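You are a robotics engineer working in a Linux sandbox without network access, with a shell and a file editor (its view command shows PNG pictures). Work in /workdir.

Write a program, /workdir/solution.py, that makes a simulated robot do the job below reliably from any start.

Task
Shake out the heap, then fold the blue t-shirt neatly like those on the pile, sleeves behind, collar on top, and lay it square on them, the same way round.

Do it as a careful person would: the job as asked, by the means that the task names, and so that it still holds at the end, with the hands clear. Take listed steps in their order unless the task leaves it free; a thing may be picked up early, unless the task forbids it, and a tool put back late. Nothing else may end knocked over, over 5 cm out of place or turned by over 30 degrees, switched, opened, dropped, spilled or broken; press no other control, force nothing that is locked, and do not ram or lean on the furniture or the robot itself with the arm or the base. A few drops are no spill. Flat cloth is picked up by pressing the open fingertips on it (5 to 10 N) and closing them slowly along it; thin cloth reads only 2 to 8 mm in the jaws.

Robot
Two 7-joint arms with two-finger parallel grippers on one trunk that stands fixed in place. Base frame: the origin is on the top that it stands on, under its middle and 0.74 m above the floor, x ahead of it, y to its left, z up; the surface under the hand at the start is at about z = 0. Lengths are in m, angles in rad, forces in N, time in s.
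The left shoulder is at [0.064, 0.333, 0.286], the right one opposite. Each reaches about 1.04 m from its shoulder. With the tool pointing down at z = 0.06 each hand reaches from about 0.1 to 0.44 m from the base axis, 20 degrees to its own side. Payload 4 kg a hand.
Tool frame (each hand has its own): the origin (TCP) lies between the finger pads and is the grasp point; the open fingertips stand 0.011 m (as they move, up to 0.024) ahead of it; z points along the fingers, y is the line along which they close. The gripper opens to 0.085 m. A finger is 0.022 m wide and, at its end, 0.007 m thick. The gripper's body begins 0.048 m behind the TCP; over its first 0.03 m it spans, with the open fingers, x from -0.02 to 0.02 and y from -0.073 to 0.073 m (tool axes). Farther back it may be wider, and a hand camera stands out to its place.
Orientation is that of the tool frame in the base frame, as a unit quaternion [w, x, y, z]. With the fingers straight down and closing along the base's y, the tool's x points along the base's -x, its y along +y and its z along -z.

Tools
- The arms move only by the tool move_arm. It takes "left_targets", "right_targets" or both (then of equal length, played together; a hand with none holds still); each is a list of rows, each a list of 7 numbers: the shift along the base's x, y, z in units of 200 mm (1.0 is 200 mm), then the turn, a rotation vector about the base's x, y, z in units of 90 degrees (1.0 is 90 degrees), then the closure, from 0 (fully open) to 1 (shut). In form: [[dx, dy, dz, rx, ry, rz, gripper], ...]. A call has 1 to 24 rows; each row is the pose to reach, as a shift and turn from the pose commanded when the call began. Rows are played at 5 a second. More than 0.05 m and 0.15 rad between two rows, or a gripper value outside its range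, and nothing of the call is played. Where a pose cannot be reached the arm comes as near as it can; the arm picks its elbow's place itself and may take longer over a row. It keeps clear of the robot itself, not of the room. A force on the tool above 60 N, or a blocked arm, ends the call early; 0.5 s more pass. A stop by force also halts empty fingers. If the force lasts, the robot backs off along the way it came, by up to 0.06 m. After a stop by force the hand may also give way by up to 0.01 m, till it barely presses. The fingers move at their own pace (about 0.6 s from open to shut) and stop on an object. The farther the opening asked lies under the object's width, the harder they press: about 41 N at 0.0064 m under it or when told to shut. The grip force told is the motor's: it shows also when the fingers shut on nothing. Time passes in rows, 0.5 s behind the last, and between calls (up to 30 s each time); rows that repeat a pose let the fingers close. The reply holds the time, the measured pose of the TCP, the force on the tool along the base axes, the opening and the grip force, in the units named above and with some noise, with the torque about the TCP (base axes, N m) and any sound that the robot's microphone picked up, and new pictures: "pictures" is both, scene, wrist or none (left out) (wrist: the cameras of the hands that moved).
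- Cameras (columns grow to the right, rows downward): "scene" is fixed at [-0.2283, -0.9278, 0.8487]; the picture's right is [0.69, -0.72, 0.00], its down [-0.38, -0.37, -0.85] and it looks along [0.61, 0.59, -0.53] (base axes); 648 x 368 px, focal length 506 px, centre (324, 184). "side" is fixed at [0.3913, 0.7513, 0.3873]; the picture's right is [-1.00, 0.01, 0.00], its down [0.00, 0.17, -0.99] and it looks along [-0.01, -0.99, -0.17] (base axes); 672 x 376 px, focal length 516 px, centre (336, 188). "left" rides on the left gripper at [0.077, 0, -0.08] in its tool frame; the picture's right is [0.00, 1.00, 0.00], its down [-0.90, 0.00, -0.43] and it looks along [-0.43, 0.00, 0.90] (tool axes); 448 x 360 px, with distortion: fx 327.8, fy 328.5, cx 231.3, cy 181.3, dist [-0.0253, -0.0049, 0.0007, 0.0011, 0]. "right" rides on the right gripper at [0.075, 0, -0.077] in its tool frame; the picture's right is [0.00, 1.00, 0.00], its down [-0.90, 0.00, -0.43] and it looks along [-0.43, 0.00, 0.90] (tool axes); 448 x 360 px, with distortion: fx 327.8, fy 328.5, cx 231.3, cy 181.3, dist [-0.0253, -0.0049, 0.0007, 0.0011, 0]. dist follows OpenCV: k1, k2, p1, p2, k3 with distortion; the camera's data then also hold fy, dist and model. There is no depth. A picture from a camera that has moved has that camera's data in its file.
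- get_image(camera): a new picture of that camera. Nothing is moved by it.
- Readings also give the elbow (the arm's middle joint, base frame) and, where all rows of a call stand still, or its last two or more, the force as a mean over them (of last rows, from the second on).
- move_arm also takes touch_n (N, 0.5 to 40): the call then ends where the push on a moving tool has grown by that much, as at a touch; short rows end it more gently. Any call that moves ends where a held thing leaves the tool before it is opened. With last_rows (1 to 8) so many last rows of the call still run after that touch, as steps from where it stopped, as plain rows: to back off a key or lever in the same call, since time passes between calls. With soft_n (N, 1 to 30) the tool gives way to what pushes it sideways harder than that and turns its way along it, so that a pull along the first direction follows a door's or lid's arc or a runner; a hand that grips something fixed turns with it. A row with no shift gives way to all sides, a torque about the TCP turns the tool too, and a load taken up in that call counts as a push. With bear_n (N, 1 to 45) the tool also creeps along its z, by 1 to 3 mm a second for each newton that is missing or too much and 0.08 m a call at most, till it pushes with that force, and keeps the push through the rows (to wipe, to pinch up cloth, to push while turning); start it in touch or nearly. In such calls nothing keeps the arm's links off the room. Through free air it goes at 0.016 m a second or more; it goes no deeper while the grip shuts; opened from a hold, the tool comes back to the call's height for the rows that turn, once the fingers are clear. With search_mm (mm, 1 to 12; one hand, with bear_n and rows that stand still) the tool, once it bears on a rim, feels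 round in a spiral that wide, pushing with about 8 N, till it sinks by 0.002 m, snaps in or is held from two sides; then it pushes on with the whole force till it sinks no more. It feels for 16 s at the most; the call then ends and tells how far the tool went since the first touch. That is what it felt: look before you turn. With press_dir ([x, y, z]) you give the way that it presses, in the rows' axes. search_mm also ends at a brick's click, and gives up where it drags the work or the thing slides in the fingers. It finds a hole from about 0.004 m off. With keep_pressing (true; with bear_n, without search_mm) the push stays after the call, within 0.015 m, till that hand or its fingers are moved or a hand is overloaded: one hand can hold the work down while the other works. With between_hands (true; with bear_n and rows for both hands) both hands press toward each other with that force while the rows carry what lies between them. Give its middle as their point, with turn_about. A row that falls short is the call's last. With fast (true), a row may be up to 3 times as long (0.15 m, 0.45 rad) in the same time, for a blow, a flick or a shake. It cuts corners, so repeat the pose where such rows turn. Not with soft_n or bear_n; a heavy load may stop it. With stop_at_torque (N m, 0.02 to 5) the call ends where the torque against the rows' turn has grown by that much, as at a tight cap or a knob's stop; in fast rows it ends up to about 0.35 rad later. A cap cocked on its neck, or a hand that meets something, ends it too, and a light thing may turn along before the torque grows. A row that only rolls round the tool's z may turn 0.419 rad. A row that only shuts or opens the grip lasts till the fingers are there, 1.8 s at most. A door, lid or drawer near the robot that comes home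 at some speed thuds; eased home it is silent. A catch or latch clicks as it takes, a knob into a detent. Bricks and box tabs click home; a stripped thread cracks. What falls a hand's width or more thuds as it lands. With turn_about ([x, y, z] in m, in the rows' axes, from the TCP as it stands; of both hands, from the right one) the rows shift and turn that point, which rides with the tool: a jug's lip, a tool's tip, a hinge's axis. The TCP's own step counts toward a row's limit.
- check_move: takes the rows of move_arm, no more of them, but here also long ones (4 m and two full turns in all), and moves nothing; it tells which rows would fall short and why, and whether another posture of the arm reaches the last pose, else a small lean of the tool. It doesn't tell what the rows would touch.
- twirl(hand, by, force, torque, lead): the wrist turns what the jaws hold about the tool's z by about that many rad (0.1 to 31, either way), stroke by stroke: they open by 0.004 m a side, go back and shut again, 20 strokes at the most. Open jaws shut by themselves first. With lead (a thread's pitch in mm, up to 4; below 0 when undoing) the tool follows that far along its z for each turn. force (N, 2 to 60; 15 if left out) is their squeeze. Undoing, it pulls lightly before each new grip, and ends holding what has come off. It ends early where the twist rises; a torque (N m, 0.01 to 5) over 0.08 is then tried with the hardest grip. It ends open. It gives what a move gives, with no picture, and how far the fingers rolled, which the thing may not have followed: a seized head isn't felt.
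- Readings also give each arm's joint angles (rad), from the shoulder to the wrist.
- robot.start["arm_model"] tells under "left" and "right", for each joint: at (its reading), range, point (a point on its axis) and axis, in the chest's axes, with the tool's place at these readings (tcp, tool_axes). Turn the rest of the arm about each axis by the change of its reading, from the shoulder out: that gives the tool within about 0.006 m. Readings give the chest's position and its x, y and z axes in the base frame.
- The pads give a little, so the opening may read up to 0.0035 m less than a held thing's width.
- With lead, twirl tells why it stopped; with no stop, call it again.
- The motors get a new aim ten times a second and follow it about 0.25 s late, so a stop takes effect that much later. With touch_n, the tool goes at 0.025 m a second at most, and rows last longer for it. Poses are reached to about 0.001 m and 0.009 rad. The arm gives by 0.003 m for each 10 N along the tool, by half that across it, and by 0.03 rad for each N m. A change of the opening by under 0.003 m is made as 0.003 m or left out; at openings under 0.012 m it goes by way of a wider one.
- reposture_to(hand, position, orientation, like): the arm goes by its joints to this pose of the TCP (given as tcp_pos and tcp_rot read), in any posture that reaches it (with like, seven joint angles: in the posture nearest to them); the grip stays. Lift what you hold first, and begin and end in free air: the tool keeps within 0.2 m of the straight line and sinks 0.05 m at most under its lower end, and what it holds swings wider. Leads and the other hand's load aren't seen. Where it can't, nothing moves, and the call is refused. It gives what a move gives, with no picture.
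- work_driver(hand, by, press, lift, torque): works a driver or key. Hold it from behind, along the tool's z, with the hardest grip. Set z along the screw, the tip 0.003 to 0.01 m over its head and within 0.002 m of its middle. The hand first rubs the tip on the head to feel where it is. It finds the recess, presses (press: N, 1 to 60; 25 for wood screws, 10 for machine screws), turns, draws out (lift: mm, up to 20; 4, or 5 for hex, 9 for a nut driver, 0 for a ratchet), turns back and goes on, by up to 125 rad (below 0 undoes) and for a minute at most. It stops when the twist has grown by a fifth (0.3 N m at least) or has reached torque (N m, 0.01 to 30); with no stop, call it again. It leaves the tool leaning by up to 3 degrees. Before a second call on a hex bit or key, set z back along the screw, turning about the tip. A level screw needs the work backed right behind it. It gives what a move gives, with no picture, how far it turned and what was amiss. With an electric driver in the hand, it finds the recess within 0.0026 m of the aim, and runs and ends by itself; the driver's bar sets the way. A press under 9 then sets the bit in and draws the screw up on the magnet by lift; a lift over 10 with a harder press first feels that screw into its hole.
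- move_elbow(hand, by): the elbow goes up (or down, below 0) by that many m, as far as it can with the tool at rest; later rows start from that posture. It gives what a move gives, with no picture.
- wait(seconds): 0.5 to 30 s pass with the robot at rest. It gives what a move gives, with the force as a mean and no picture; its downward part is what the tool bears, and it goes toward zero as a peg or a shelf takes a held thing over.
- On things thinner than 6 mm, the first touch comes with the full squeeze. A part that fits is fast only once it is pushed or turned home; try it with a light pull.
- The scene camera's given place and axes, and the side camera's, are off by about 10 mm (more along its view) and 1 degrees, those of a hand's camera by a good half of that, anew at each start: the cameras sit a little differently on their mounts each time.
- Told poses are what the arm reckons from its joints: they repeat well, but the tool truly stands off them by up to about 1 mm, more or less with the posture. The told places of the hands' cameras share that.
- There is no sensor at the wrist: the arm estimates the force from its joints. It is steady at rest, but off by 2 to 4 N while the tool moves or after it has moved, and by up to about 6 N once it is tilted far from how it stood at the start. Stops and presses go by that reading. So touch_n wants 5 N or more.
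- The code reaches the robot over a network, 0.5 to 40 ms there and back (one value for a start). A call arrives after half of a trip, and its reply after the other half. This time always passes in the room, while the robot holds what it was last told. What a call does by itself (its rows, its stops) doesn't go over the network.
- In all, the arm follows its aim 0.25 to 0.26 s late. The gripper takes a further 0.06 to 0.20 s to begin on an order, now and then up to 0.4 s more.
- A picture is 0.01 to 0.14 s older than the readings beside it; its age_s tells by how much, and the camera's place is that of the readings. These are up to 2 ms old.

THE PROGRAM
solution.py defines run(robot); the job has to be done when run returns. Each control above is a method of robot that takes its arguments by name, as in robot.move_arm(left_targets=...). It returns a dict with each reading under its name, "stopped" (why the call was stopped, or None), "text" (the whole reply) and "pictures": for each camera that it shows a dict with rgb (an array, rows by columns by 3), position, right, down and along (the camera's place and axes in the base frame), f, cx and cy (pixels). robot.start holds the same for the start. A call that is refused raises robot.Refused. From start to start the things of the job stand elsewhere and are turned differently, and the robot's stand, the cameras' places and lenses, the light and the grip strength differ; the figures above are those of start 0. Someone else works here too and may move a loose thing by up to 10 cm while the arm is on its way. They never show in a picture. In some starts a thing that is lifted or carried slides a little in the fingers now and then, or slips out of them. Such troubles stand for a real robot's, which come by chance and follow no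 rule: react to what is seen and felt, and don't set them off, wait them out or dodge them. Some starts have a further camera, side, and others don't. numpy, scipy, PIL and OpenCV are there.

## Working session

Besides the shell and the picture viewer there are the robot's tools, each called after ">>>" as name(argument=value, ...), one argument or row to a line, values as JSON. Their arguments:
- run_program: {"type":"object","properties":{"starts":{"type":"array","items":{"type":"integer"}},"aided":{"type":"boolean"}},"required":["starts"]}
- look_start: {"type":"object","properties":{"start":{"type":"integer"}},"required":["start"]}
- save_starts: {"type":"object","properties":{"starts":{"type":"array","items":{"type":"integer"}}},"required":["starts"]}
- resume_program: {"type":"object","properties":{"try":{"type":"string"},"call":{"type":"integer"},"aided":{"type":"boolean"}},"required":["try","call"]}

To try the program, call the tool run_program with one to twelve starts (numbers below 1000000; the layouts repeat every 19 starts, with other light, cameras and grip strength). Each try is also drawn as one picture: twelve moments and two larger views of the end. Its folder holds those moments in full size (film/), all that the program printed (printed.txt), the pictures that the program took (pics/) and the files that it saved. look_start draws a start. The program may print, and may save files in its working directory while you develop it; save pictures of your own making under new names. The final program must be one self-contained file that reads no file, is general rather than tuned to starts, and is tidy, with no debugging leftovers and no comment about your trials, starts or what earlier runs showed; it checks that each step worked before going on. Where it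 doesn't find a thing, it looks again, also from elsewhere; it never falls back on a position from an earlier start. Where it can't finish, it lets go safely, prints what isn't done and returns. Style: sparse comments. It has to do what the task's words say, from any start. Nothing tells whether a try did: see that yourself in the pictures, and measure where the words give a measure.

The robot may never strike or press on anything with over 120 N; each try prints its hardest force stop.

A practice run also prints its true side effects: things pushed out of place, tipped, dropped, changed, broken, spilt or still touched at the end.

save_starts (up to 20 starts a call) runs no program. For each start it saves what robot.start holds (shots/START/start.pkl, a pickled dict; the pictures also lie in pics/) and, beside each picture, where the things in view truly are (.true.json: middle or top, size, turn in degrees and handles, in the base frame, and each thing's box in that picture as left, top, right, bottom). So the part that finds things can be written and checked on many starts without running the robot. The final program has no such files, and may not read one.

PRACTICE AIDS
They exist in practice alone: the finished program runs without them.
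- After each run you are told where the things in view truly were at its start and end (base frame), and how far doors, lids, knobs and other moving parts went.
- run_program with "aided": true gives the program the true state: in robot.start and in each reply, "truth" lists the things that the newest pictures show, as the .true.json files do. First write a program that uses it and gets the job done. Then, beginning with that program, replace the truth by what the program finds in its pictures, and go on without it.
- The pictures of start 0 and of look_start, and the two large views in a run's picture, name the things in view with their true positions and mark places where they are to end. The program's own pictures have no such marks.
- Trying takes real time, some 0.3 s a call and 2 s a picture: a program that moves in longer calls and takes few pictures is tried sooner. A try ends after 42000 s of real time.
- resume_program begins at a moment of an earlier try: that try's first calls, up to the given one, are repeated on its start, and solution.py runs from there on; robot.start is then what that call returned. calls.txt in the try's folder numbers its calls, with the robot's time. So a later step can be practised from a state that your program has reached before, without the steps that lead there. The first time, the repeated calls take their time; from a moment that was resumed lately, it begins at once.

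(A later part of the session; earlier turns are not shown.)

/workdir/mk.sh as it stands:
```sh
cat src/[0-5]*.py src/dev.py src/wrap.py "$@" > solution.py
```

View /workdir/v/a.png

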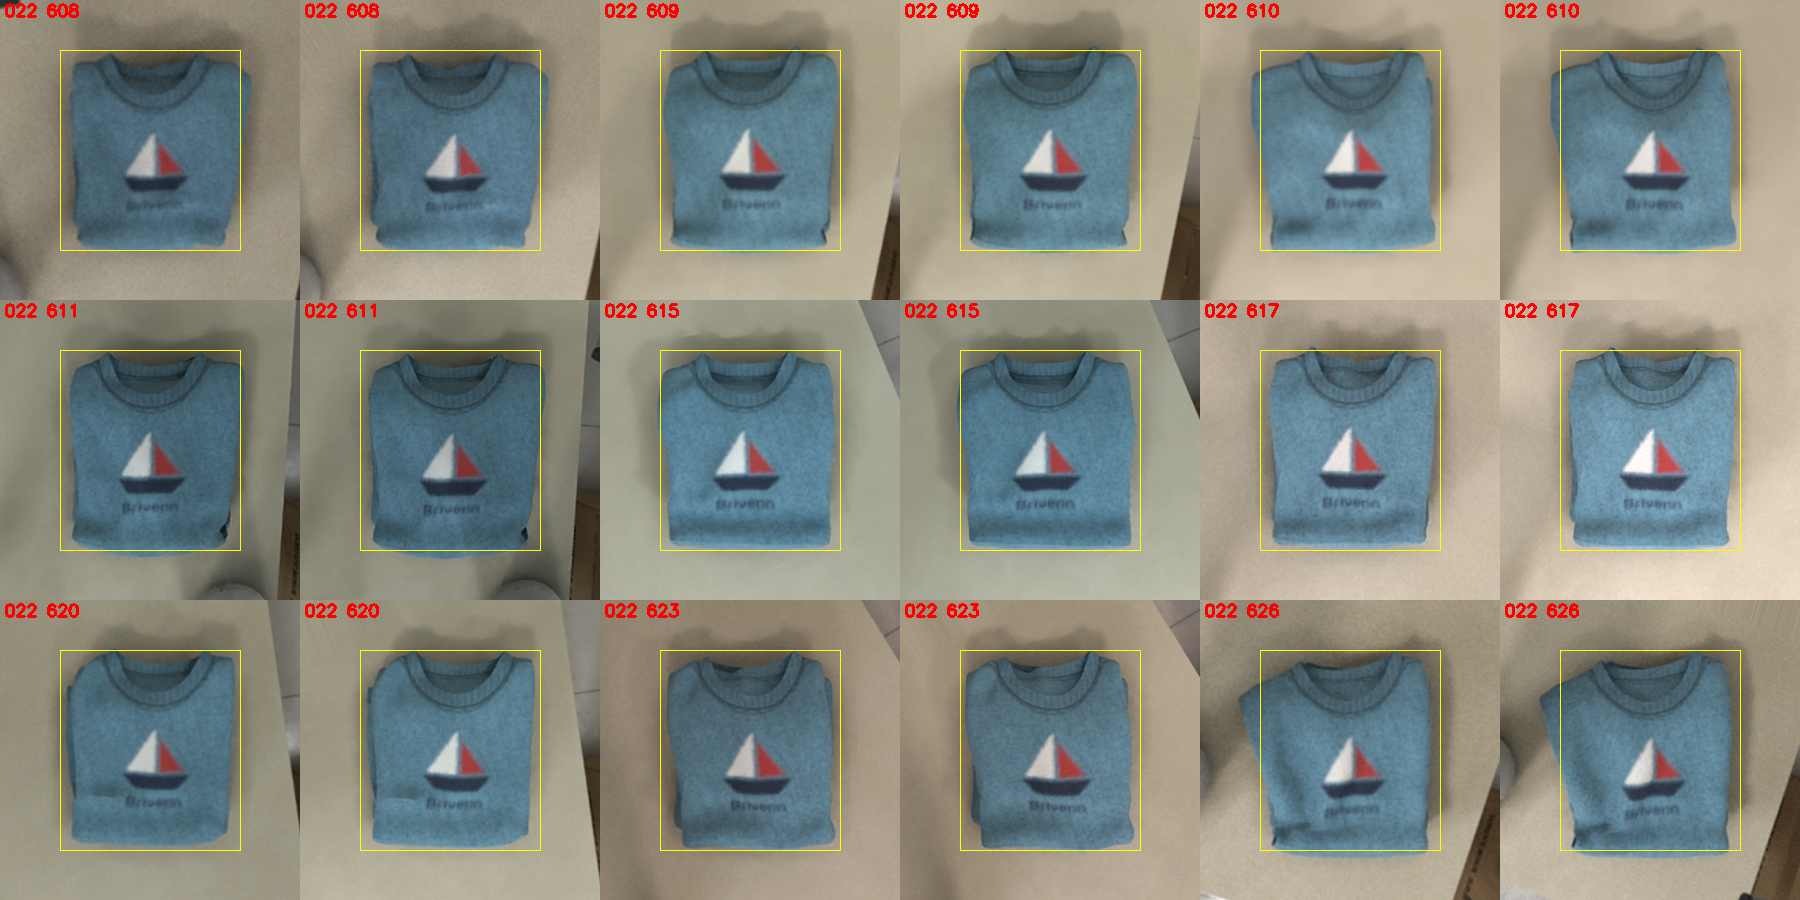

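```bash
cd /workdir && cat res.py cmp.sh t22.py; for r in runs/01[6-9]_* runs/02[01]_*; do echo == $r; tail -12 $r/solution.py | cut -c1-220; grep "^#" $r/log.txt | cut -c1-200 | head -9; done
```

```text
# res.py RUN 'overrides' : builds solution.py that goes on at the final stack of RUN
from lib import *
import os,base64
r=sys.argv[1]; L=load(r); S=start(r); lines=open(f'runs/{r}/log.txt').read().split('\n')
P=logpile(r); top=float([l for l in lines if l.startswith('PILE')][-1].split(']')[1].split()[1])
F=[Frame(A(list(map(float,m[1].split()))),unit(float(m[2])*DEG)) for l in lines for m in [re.match(r'FRAME \[(.*)\] (\S+)',l)] if m][-1]
post=A(list(map(float,re.search(r'PLACES cpu \S+ \[(.*?)\]',[l for l in lines if l.startswith('PLACES')][0])[1].split())))*DEG
m=re.search(r'array\(\[(.*?)\]\), np.float64\((.*?)\)',[l for l in lines if l.startswith('SURVEY')][0]); wall=(direction(A(eval(m[1]))),float(m[2]))
sh=Shape(views(r,'side1',L),Grid.around(F.at(0,.19),.3,.002),.01); sh.without(P.at(*((PILE_HALF+.012)*[[1,1],[1,-1],[-1,-1],[-1,1]]).T)); sh.keep(sh.patches(sh.mask,.006)[0])
l,rr=sh.sides(F,np.linspace(.15,.32,10)); mid=F.moved(np.median(l-rr)/2,0)
shot=[l for l in L if l['name']=='pile2'][-1]
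st={k:v for k,v in shot['read'].items() if k not in('truth',)}; st.update({k:S[k] for k in('arm_model','chest axes','chest position')})
for k in('chest axes','chest position'): st[k]=shot['read'].get(k,S[k])
pic={k:(np.zeros((360,448,3),'u1')[:2,:2] if k=='rgb' else v) for k,v in shot['pic'].items()}
st['pictures']={'right':pic,**{c:None for c in('scene','side') if any(l['cam']==c for l in L)}}
state=dict(start=st,pile=(P.origin,P.axis),top=top,mid=(mid.origin,mid.axis),post=post,wall=wall,mount=mount(r))
open('/tmp/var.py','w').write('''
import base64
_S = pickle.loads(base64.b64decode(%r))
POST = _S['post']
%s
def _run(spy):
    spy.start = _S['start']; spy.last = spy.start
    job = Job(spy); job.pile, job.top, job.posture = Frame(*_S['pile']), _S['top'], POST
    job.planner.wall, job.eye.mount = _S['wall'], _S['mount']; mid = Frame(*_S['mid'])
    job.planner.choose_rests(mid.at(0, .19)); job.has_moved = lambda: False
    log('PILE cpu 0.0', _fr(job.pile), job.top, job.eye.mount); _action('end')
    EXPERIMENT(job, mid)
    print(job.faults())
class _Spy(Spy):
    def __init__(s, robot):
        s.robot, s.start, s.Refused, s.t, s.shots, s.last, s.n, s.name, s.calls = robot, _S['start'], robot.Refused, 0, [], None, 0, '', []
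Spy = _Spy
if 'EXPERIMENT' not in globals():
  def EXPERIMENT(job, mid):
    plan, _ = job.best_plan([stack_tracks(mid, job.pile, job.top, *job.posture)], HANDS[::-1])
    plan = job.planner.tuck(plan); job.take(plan); job.carry(plan, slice(3, 5)); job.carry(plan, slice(5, RISE.stop)); job.lay(plan)
'''%(base64.b64encode(pickle.dumps(state)).decode(),open(sys.argv[2]).read() if os.path.exists(sys.argv[2]) else sys.argv[2].replace(';;','\n')))
os.system('sh mk.sh /tmp/var.py')
print('resume',r,'call',shot['n'],'posture',post/DEG)
g={'__name__':'x'}; os.environ['SID']=str(sid(r)); os.chdir('/tmp'); exec(open('/workdir/solution.py').read(),g)
pl=g['Planner'](st); pl.wall=wall; pl.choose_rests(mid.at(0,.19)); p=pl.plan(g['stack_tracks'](mid,P,top,*g['POST']),HANDS[::-1]); print(p.strain,np.round(p.paths[:,[1,4,7,9,12],3:6]/DEG).astype(int).tolist()); p=pl.tuck(p); print('strain',p.strain,'cost',p.cost)
print(np.round(p.paths[:,[1,4,7,9,12],3:6]/DEG).astype(int).tolist())
python3 t21.py $(echo $@ | awk '{print $NF}'); cp v/a.png v/b.png; python3 t34.py "$@" | grep own; python3 -c "
import cv2,numpy as np
a=cv2.imread('v/a.png');b=cv2.imread('v/b.png');cv2.imwrite('v/a.png',np.vstack([a,b]))"; date
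from lib import *
np.set_printoptions(precision=0)
def sh(V,c,z,P=None):
    S=Shape(V,Grid.around(c,.3,.002),z)
    if P: S.without(P.at(*((PILE_HALF+.012)*[[1,1],[1,-1],[-1,-1],[-1,1]]).T))
    return S.keep(S.patches(S.mask,.006)[0])
def frames(r):
    return [Frame(A(list(map(float,m[1].split()))),unit(float(m[2])*DEG)) for l in open(f'runs/{r}/log.txt') for m in [re.match(r'FRAME \[(.*)\] (\S+)',l)] if m]
if __name__=='__main__':
  for r in sys.argv[1:]:
    L=load(r); P=pile(L,r); F=frames(r); rows=A([.02,.1,.186,.27,.33])
    if len(F)<3: continue
    print(r)
    for name,f in(('side0',F[1]),('side1',F[2])):
        S=sh(views(r,name,L),f.at(0,.19),.01,P); l,rr=S.sides(f,rows); print('  ',name,'L',l*1e3,'R',rr*1e3,'W',(l+rr)*1e3,'ends',S.ends(f,-.07,-.03)*1e3,S.ends(f,.03,.07)*1e3)
    V=views(r,'end',L)
    if V:
        S=sh(V,P.origin,.055); l,rr=S.sides(P,A([-.08,-.04,0,.04,.07])); print('   end   L',l*1e3,'R',rr*1e3,'W',(l+rr)*1e3,'ends',S.ends(P,-.02,.02)*1e3,S.ends(P,-.1,.1)*1e3,'print',P.local(S.print_centre(P.origin,.08))*1e3)
== runs/016_start596
    job.planner.choose_rests(mid.at(0, .19)); job.has_moved = lambda: False
    log('PILE cpu 0.0', _fr(job.pile), job.top, job.eye.mount); _action('end')
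    EXPERIMENT(job, mid)
    print(job.faults())
class _Spy(Spy):
    def __init__(s, robot):
        s.robot, s.start, s.Refused, s.t, s.shots, s.last, s.n, s.name, s.calls = robot, _S['start'], robot.Refused, 0, [], None, 0, '', []
Spy = _Spy
if 'EXPERIMENT' not in globals():
  def EXPERIMENT(job, mid):
    plan, _ = job.best_plan([stack_tracks(mid, job.pile, job.top, *job.posture)], HANDS[::-1])
    job.take(plan); job.carry(plan, slice(3, 5)); job.carry(plan, slice(5, RISE.stop)); job.lay(plan)
#1 t=235.8 move_arm r20 235.8s/12 | l [ 0.378 -0.084  0.138] F[-1 -1  1] w0.0508 q[ 0.8  0.6  0.2  1.7 -0.7  0.9 -1.2] | r [ 0.333 -0.164  0.139] F[3 2 1] w0.0488 q[ 1.   0.2  0.7  2.4 -0.7  0.5 -1.8]
#2 t=238.6 move_arm r4 2.8s/23 | l [ 0.38  -0.085  0.025] F[-2  0  6] w0.0584 q[ 0.7  0.8  0.1  1.7 -0.9  0.7 -1. ] | r [ 0.333 -0.164  0.026] F[ 0 -2 19] w0.0508 q[-0.   0.7 -0.6  2.5 -1.1 -0.2 -1.4]
#3 t=240.2 move_arm r1 1.6s/32 | l [ 0.381 -0.085  0.03 ] F[-2 -2  9] w0.0072 q[ 0.7  0.8  0.1  1.7 -0.9  0.7 -1. ] | r [ 0.334 -0.163  0.03 ] F[ 1  1 15] w0.0068 q[-0.   0.6 -0.6  2.5 -1.1 -0.2 -1.4]
#4 t=242.6 move_arm r6 2.4s/49 | l [ 0.379 -0.082  0.227] F[0 0 1] w0.0064 q[ 0.8  0.5  0.2  1.6 -0.6  1.1 -1.3] | r [ 0.333 -0.165  0.228] F[0 1 1] w0.0068 q[ 0.8 -0.   0.5  2.2 -0.2  0.8 -2.3] 
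#5 t=246.0 move_arm r12 3.4s/66 | l [ 0.602 -0.382  0.28 ] F[-1 -2  0] w0.0064 q[ 0.9  1.1  0.5  0.5 -0.8  0.9 -2.5] | r [ 0.642 -0.479  0.285] F[-1  3  2] w0.0064 q[-0.2  0.9  0.5  0.5 -0.6  1.9 -0.8
#8 t=248.3 move_arm r8 2.3s/54 | l [ 0.419 -0.466  0.093] F[0 1 2] w0.0064 q[ 1.2  1.3  0.4  0.5 -0.7  0.9 -2.5] | r [ 0.45  -0.56   0.092] F[4 4 4] w0.0064 q[-0.4  0.7  0.5  1.7 -0.7  1.1  0. ] 
#11 t=250.6 move_arm r3 2.3s/45 | l [ 0.418 -0.465  0.098] F[-1 -1 -1] w0.0356 q[ 1.2  1.3  0.4  0.5 -0.7  0.9 -2.5] | r [ 0.45  -0.559  0.098] F[2 3 2] w0.0356 q[-0.4  0.7  0.5  1.7 -0.7  1.1  0. ] 
#12 t=252.3 move_arm r2 1.7s/19 | l [ 0.418 -0.465  0.171] F[-2  0  0] w0.0356 q[ 1.2  1.2  0.4  0.5 -0.7  1.  -2.5] | r [ 0.45  -0.56   0.172] F[1 3 3] w0.0356 q[-0.4  0.6  0.5  1.6 -0.6  1.3 -0.1] 
#13 t=257.0 move_arm r20 4.7s/9 | l [0.18  0.146 0.435] F[ 0 -2  1] w0.0000 q[ 0.9 -0.2 -0.   1.6 -0.   1.7  0. ] | r [ 0.492 -0.461  0.391] F[ 0  2 -2] w0.0852 q[ 0.4  0.2  0.6  1.4  0.1  1.3 -0.8] 
== runs/017_start596
    job.planner.choose_rests(mid.at(0, .19)); job.has_moved = lambda: False
    log('PILE cpu 0.0', _fr(job.pile), job.top, job.eye.mount); _action('end')
    EXPERIMENT(job, mid)
    print(job.faults())
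class _Spy(Spy):
    def __init__(s, robot):
        s.robot, s.start, s.Refused, s.t, s.shots, s.last, s.n, s.name, s.calls = robot, _S['start'], robot.Refused, 0, [], None, 0, '', []
Spy = _Spy
if 'EXPERIMENT' not in globals():
  def EXPERIMENT(job, mid):
    plan, _ = job.best_plan([stack_tracks(mid, job.pile, job.top, *job.posture)], HANDS[::-1])
    job.take(plan); job.carry(plan, slice(3, 5)); job.carry(plan, slice(5, RISE.stop)); job.lay(plan)
#1 t=234.8 move_arm r18 234.8s/13 | l [ 0.384 -0.074  0.138] F[-2 -1  2] w0.0500 q[ 0.6  0.6  0.   1.7 -0.8  0.9  2. ] | r [ 0.329 -0.173  0.139] F[1 2 0] w0.0500 q[ 1.   0.2  0.8  2.4 -0.8  0.6 -1.4]
#2 t=235.7 reposture r0 0.9s/2 | l [ 0.384 -0.074  0.137] F[-1 -1  2] w0.0500 q[ 0.6  0.6  0.1  1.7 -0.8  0.9  2. ] 
#3 t=236.4 reposture r0 0.7s/2 | l [ 0.383 -0.074  0.137] F[-2 -1  2] w0.0500 q[ 0.6  0.6  0.1  1.7 -0.8  0.9  2. ] 
#4 t=238.0 move_arm r4 1.6s/12 | l [ 0.383 -0.075  0.027] F[-2  2 11] w0.0508 q[ 0.6  0.8 -0.   1.8 -1.   0.6  2.2] | r [ 0.33  -0.173  0.026] F[ 0  1 18] w0.0516 q[ 0.6  0.6  0.4  2.5 -1.7  0.5 -0.4]
#5 t=239.6 move_arm r1 1.6s/33 | l [ 0.385 -0.074  0.029] F[-3  0 11] w0.0076 q[ 0.6  0.8  0.   1.8 -1.   0.7  2.2] | r [ 0.331 -0.174  0.029] F[ 2  3 19] w0.0064 q[ 0.6  0.6  0.4  2.5 -1.7  0.4 -0.4]
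#6 t=242.9 move_arm r6 3.3s/70 | l [ 0.384 -0.073  0.225] F[-2  0 -1] w0.0068 q[ 0.7  0.5  0.1  1.6 -0.7  1.1  1.9] | r [ 0.329 -0.173  0.228] F[2 3 0] w0.0060 q[ 1.  -0.   0.6  2.2 -0.2  0.8 -2.2] 
#7 t=246.1 move_arm r12 3.2s/57 | l [ 0.596 -0.376  0.28 ] F[-1 -3  0] w0.0068 q[ 1.   1.1  0.5  0.4 -0.7  1.   0.4] | r [ 0.646 -0.487  0.285] F[2 3 2] w0.0060 q[-0.2  0.9  0.6  0.5 -0.6  1.9 -0.7] 
#10 t=248.4 move_arm r8 2.3s/47 | l [ 0.408 -0.46   0.091] F[0 0 2] w0.0068 q[ 1.4  1.3  0.7  0.6 -0.5  0.9  0. ] | r [ 0.454 -0.569  0.092] F[-1  4  2] w0.0056 q[-0.4  0.8  0.6  1.7 -0.7  1.1  0.1] 
#13 t=249.8 move_arm r3 1.4s/23 | l [ 0.409 -0.459  0.098] F[-3 -1  1] w0.0348 q[ 1.4  1.3  0.7  0.5 -0.5  0.9  0. ] | r [ 0.455 -0.569  0.098] F[0 2 0] w0.0348 q[-0.4  0.7  0.6  1.6 -0.7  1.1  0. ] 
== runs/018_start589
    job.planner.choose_rests(mid.at(0, .19)); job.has_moved = lambda: False
    log('PILE cpu 0.0', _fr(job.pile), job.top, job.eye.mount); _action('end')
    EXPERIMENT(job, mid)
    print(job.faults())
class _Spy(Spy):
    def __init__(s, robot):
        s.robot, s.start, s.Refused, s.t, s.shots, s.last, s.n, s.name, s.calls = robot, _S['start'], robot.Refused, 0, [], None, 0, '', []
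Spy = _Spy
if 'EXPERIMENT' not in globals():
  def EXPERIMENT(job, mid):
    plan, _ = job.best_plan([stack_tracks(mid, job.pile, job.top, *job.posture)], HANDS[::-1])
    job.take(plan); job.carry(plan, slice(3, 5)); job.carry(plan, slice(5, RISE.stop)); job.lay(plan)
#1 t=171.1 move_arm r18 171.1s/8 | l [ 0.318 -0.004  0.137] F[ 2  2 -2] w0.0508 q[ 0.2  0.5 -0.4  2.1 -0.7  0.5  1.9] | r [ 0.291 -0.114  0.139] F[2 0 0] w0.0499 q[ 0.   0.2 -0.6  2.4 -0.2  0.4 -2.2] 
#2 t=172.8 reposture r0 1.7s/2 | l [ 0.318 -0.004  0.137] F[ 2  2 -2] w0.0508 q[ 0.5  0.4 -0.   2.1 -1.   0.6  2.1] 
#3 t=174.8 move_arm r4 2.0s/12 | l [ 0.318 -0.004  0.026] F[ 2  1 13] w0.0515 q[ 0.2  0.8 -0.4  2.2 -1.5  0.3  2.8] | r [ 0.292 -0.112  0.025] F[ 0 -1 12] w0.0508 q[ 0.3  0.6 -0.3  2.5 -0.1 -0.1 -2.3]
#4 t=176.5 move_arm r1 1.7s/24 | l [ 0.319 -0.003  0.029] F[ 3  1 14] w0.0071 q[ 0.2  0.8 -0.4  2.2 -1.5  0.3  2.8] | r [ 0.292 -0.113  0.029] F[ 1 -1 15] w0.0076 q[ 0.3  0.6 -0.3  2.5 -0.1 -0.1 -2.3]
#5 t=178.5 move_arm r6 2.0s/28 | l [ 0.317 -0.003  0.227] F[ 2  2 -2] w0.0069 q[ 0.7  0.2  0.1  2.  -0.7  0.9  1.7] | r [ 0.291 -0.115  0.228] F[ 1 -1 -1] w0.0064 q[-0.4 -0.  -0.9  2.2 -0.4  0.8 -2. ]
#6 t=182.2 move_arm r11 3.7s/52 | l [ 0.375 -0.399  0.282] F[ 2 -1 -2] w0.0069 q[ 1.2  1.   0.3  0.5 -0.4  1.3  0.3] | r [ 0.4   -0.516  0.283] F[0 0 0] w0.0064 q[-0.8  0.4 -0.2  1.5 -0.1  1.5 -0.7] 
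#9 t=184.4 move_arm r8 2.2s/33 | l [ 0.176 -0.443  0.092] F[ 2 -1  0] w0.0069 q[ 1.5  1.1  0.3  0.9 -0.4  0.8  0.2] | r [ 0.194 -0.559  0.09 ] F[3 1 2] w0.0064 q[-1.4  0.5 -0.1  2.2 -0.3  0.8  0.1] 
#12 t=186.5 move_arm r3 2.1s/27 | l [ 0.176 -0.444  0.094] F[1 1 0] w0.0347 q[ 1.5  1.1  0.3  0.9 -0.4  0.8  0.2] | r [ 0.194 -0.56   0.097] F[1 0 0] w0.0352 q[-1.4  0.5 -0.1  2.2 -0.3  0.8  0.1] 
#13 t=188.2 move_arm r2 1.7s/12 | l [ 0.177 -0.443  0.168] F[ 2  1 -1] w0.0347 q[ 1.5  1.   0.3  0.8 -0.4  1.   0.2] | r [ 0.193 -0.56   0.171] F[0 0 0] w0.0352 q[-1.5  0.3 -0.1  2.1 -0.3  1.1  0.1] 
== runs/019_start589
    job.planner.choose_rests(mid.at(0, .19)); job.has_moved = lambda: False
    log('PILE cpu 0.0', _fr(job.pile), job.top, job.eye.mount); _action('end')
    EXPERIMENT(job, mid)
    print(job.faults())
class _Spy(Spy):
    def __init__(s, robot):
        s.robot, s.start, s.Refused, s.t, s.shots, s.last, s.n, s.name, s.calls = robot, _S['start'], robot.Refused, 0, [], None, 0, '', []
Spy = _Spy
if 'EXPERIMENT' not in globals():
  def EXPERIMENT(job, mid):
    plan, _ = job.best_plan([stack_tracks(mid, job.pile, job.top, *job.posture)], HANDS[::-1])
    job.take(plan); job.carry(plan, slice(3, 5)); job.carry(plan, slice(5, RISE.stop)); job.lay(plan)
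#1 t=171.0 move_arm r18 171.0s/9 | l [ 0.318 -0.004  0.137] F[ 3  1 -2] w0.0504 q[ 0.2  0.5 -0.4  2.1 -0.8  0.5  1.9] | r [ 0.291 -0.113  0.139] F[2 0 0] w0.0499 q[ 0.   0.2 -0.6  2.4 -0.2  0.4 -2.2] 
#2 t=172.7 reposture r0 1.7s/3 | l [ 0.318 -0.004  0.136] F[ 3  1 -2] w0.0504 q[ 0.5  0.4 -0.   2.1 -1.   0.6  2.1] 
#3 t=174.5 move_arm r4 1.8s/16 | l [ 0.318 -0.004  0.027] F[ 3  1 14] w0.0508 q[ 0.2  0.8 -0.4  2.2 -1.5  0.3  2.8] | r [ 0.292 -0.113  0.026] F[ 2 -1 13] w0.0508 q[ 0.3  0.6 -0.3  2.5 -0.1 -0.1 -2.3]
#4 t=176.1 move_arm r1 1.6s/28 | l [ 0.32  -0.003  0.029] F[ 4  0 14] w0.0071 q[ 0.2  0.8 -0.4  2.2 -1.4  0.3  2.8] | r [ 0.292 -0.113  0.029] F[ 2  0 12] w0.0071 q[ 0.3  0.6 -0.3  2.5 -0.1 -0.1 -2.3]
#5 t=177.9 move_arm r6 1.8s/34 | l [0.319 0.003 0.221] F[ 2  1 -2] w0.0069 q[ 0.1  0.4 -0.3  2.1 -1.   0.9  2.2] | r [ 0.29  -0.116  0.227] F[ 0  1 -1] w0.0064 q[-0.8 -0.1 -1.1  2.3 -0.7  0.8 -1.7] 
#6 t=180.9 move_arm r11 3.0s/49 | l [ 0.373 -0.394  0.277] F[ 1 -2 -3] w0.0069 q[ 1.1  0.7  0.1  1.2 -0.7  0.5  0.8] | r [ 0.4   -0.519  0.282] F[1 2 0] w0.0064 q[-1.   0.5 -0.5  1.4 -0.1  1.6 -0.8] 
#9 t=183.1 move_arm r8 2.2s/37 | l [ 0.175 -0.435  0.083] F[ 3 -1 -2] w0.0069 q[ 1.2  1.  -0.3  1.5 -0.7 -0.2  0.9] | r [ 0.194 -0.562  0.087] F[0 2 1] w0.0064 q[-1.6  0.6 -0.4  2.  -0.   0.9 -0.1] 
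#12 t=184.4 move_arm r3 1.3s/20 | l [ 0.174 -0.436  0.092] F[ 2  0 -1] w0.0347 q[ 1.3  1.  -0.3  1.5 -0.7 -0.1  0.9] | r [ 0.195 -0.562  0.098] F[1 0 2] w0.0352 q[-1.6  0.6 -0.4  2.  -0.1  0.9 -0.1] 
#13 t=185.2 move_arm r3 0.8s/7 | l [ 0.174 -0.426  0.104] F[ 2  2 -1] w0.0347 q[ 1.2  0.9 -0.3  1.5 -0.7 -0.1  0.9] | r [ 0.19  -0.576  0.134] F[1 0 1] w0.0352 q[-1.7  0.5 -0.4  2.  -0.1  1.1 -0.1]  l
== runs/020_start596
    job.planner.choose_rests(mid.at(0, .19)); job.has_moved = lambda: False
    log('PILE cpu 0.0', _fr(job.pile), job.top, job.eye.mount); _action('end')
    EXPERIMENT(job, mid)
    print(job.faults())
class _Spy(Spy):
    def __init__(s, robot):
        s.robot, s.start, s.Refused, s.t, s.shots, s.last, s.n, s.name, s.calls = robot, _S['start'], robot.Refused, 0, [], None, 0, '', []
Spy = _Spy
if 'EXPERIMENT' not in globals():
  def EXPERIMENT(job, mid):
    plan, _ = job.best_plan([stack_tracks(mid, job.pile, job.top, *job.posture)], HANDS[::-1])
    plan = job.planner.tuck(plan); job.take(plan); job.carry(plan, slice(3, 5)); job.carry(plan, slice(5, RISE.stop)); job.lay(plan)
#1 t=234.4 move_arm r18 234.4s/12 | l [ 0.383 -0.075  0.137] F[-2 -2  3] w0.0500 q[ 0.6  0.6  0.   1.7 -0.8  0.8  1.9] | r [ 0.329 -0.172  0.139] F[2 3 1] w0.0500 q[ 0.9  0.2  0.7  2.4 -0.8  0.6 -1.3]
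#2 t=235.3 reposture r0 0.9s/2 | l [ 0.383 -0.074  0.136] F[-1 -2  3] w0.0500 q[ 0.6  0.6  0.1  1.8 -0.8  0.9  2. ] 
#3 t=236.1 reposture r0 0.8s/1 | l [ 0.383 -0.074  0.136] F[-1 -2  3] w0.0500 q[ 0.6  0.6  0.1  1.8 -0.8  0.9  2. ] 
#4 t=237.6 move_arm r4 1.5s/13 | l [ 0.383 -0.075  0.027] F[-3 -1 11] w0.0508 q[ 0.6  0.8 -0.   1.8 -1.   0.6  2.2] | r [ 0.331 -0.172  0.026] F[ 0  1 17] w0.0512 q[ 0.5  0.6  0.3  2.5 -1.7  0.4 -0.3]
#5 t=239.1 move_arm r1 1.5s/31 | l [ 0.384 -0.074  0.029] F[-2  0 13] w0.0080 q[ 0.6  0.8 -0.   1.8 -1.   0.6  2.2] | r [ 0.332 -0.173  0.029] F[ 4  1 17] w0.0064 q[ 0.5  0.6  0.2  2.5 -1.7  0.4 -0.4]
#6 t=241.4 move_arm r3 2.3s/36 | l [ 0.381 -0.071  0.116] F[-3 -1  1] w0.0072 q[ 0.6  0.6  0.   1.9 -1.   0.7  2.2] | r [ 0.329 -0.174  0.118] F[1 4 0] w0.0060 q[ 0.8  0.3  0.6  2.5 -1.   0.5 -1.3] 
#7 t=242.8 move_arm r3 1.4s/25 | l [ 0.38  -0.068  0.223] F[-2 -3  0] w0.0072 q[ 0.5  0.4 -0.   1.9 -1.   0.8  2.1] | r [ 0.327 -0.175  0.227] F[3 2 0] w0.0060 q[ 1.  -0.1  0.6  2.3 -0.3  0.7 -2.1] 
#8 t=246.1 move_arm r12 3.3s/55 | l [ 0.595 -0.376  0.279] F[-1 -4  1] w0.0072 q[ 1.   1.1  0.6  0.5 -0.6  0.9  0.3] | r [ 0.645 -0.49   0.284] F[-2  5  2] w0.0060 q[-0.3  1.   0.6  0.5 -0.8  2.  -0.7
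#11 t=248.3 move_arm r8 2.2s/46 | l [ 0.406 -0.456  0.088] F[ 0 -1  1] w0.0072 q[ 1.5  1.2  0.7  1.  -0.7  0.4  0.2] | r [ 0.455 -0.57   0.091] F[2 5 3] w0.0056 q[-0.5  0.8  0.5  1.5 -0.7  1.3  0. ] 
== runs/021_start589
    job.planner.choose_rests(mid.at(0, .19)); job.has_moved = lambda: False
    log('PILE cpu 0.0', _fr(job.pile), job.top, job.eye.mount); _action('end')
    EXPERIMENT(job, mid)
    print(job.faults())
class _Spy(Spy):
    def __init__(s, robot):
        s.robot, s.start, s.Refused, s.t, s.shots, s.last, s.n, s.name, s.calls = robot, _S['start'], robot.Refused, 0, [], None, 0, '', []
Spy = _Spy
if 'EXPERIMENT' not in globals():
  def EXPERIMENT(job, mid):
    plan, _ = job.best_plan([stack_tracks(mid, job.pile, job.top, *job.posture)], HANDS[::-1])
    plan = job.planner.tuck(plan); job.take(plan); job.carry(plan, slice(3, 5)); job.carry(plan, slice(5, RISE.stop)); job.lay(plan)
#1 t=171.3 move_arm r16 171.3s/9 | l [0.366 0.233 0.434] F[ 2  1 -1] w0.0000 q[ 0.3  0.  -0.   1.4  0.   1.7  0. ] | r [ 0.323 -0.089  0.151] F[ 2 -2  0] w0.0513 q[ 0.5  0.3 -0.3  2.   0.1  0.8 -2.6] 
#2 t=172.0 move_arm r1 0.7s/1 | l [0.366 0.233 0.434] F[ 3  1 -1] w0.0000 q[ 0.3  0.  -0.   1.4  0.   1.7  0. ] | r [ 0.304 -0.061  0.139] F[ 0 -1  0] w0.0513 q[ 0.7  0.4 -0.1  2.   0.1  0.7 -2.7] 
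#3 t=173.8 move_arm r4 1.8s/11 | r [ 0.305 -0.06   0.024] F[ 1 -1 10] w0.0513 q[ 0.8  0.6 -0.   2.1  0.1  0.4 -2.7] 
#4 t=175.1 move_arm r1 1.3s/14 | r [ 0.305 -0.06   0.028] F[ 1 -1 10] w0.0092 q[ 0.8  0.6 -0.   2.1  0.1  0.4 -2.7] 
#5 t=176.8 move_arm r6 1.7s/20 | r [ 0.303 -0.062  0.23 ] F[-1 -1 -1] w0.0055 q[ 0.8  0.2 -0.   1.9  0.   1.  -2.6] 
#6 t=180.3 move_arm r11 3.5s/37 | r [ 0.388 -0.459  0.285] F[-1  0 -2] w0.0055 q[-0.   0.1  0.4  1.8 -0.1  1.2 -0.9] 
#9 t=182.6 move_arm r8 2.3s/28 | r [ 0.183 -0.505  0.091] F[ 0 -1  2] w0.0055 q[-1.   0.3  0.2  2.5 -0.5  0.5  0.3] 
#12 t=184.8 move_arm r3 2.2s/25 | r [ 0.184 -0.506  0.096] F[0 0 1] w0.0357 q[-1.   0.3  0.2  2.5 -0.4  0.5  0.3] 
#13 t=185.7 move_arm r2 0.9s/10 | r [ 0.184 -0.506  0.172] F[ 1 -1 -1] w0.0357 q[-0.9  0.   0.3  2.4 -0.2  0.8  0. ] 
```

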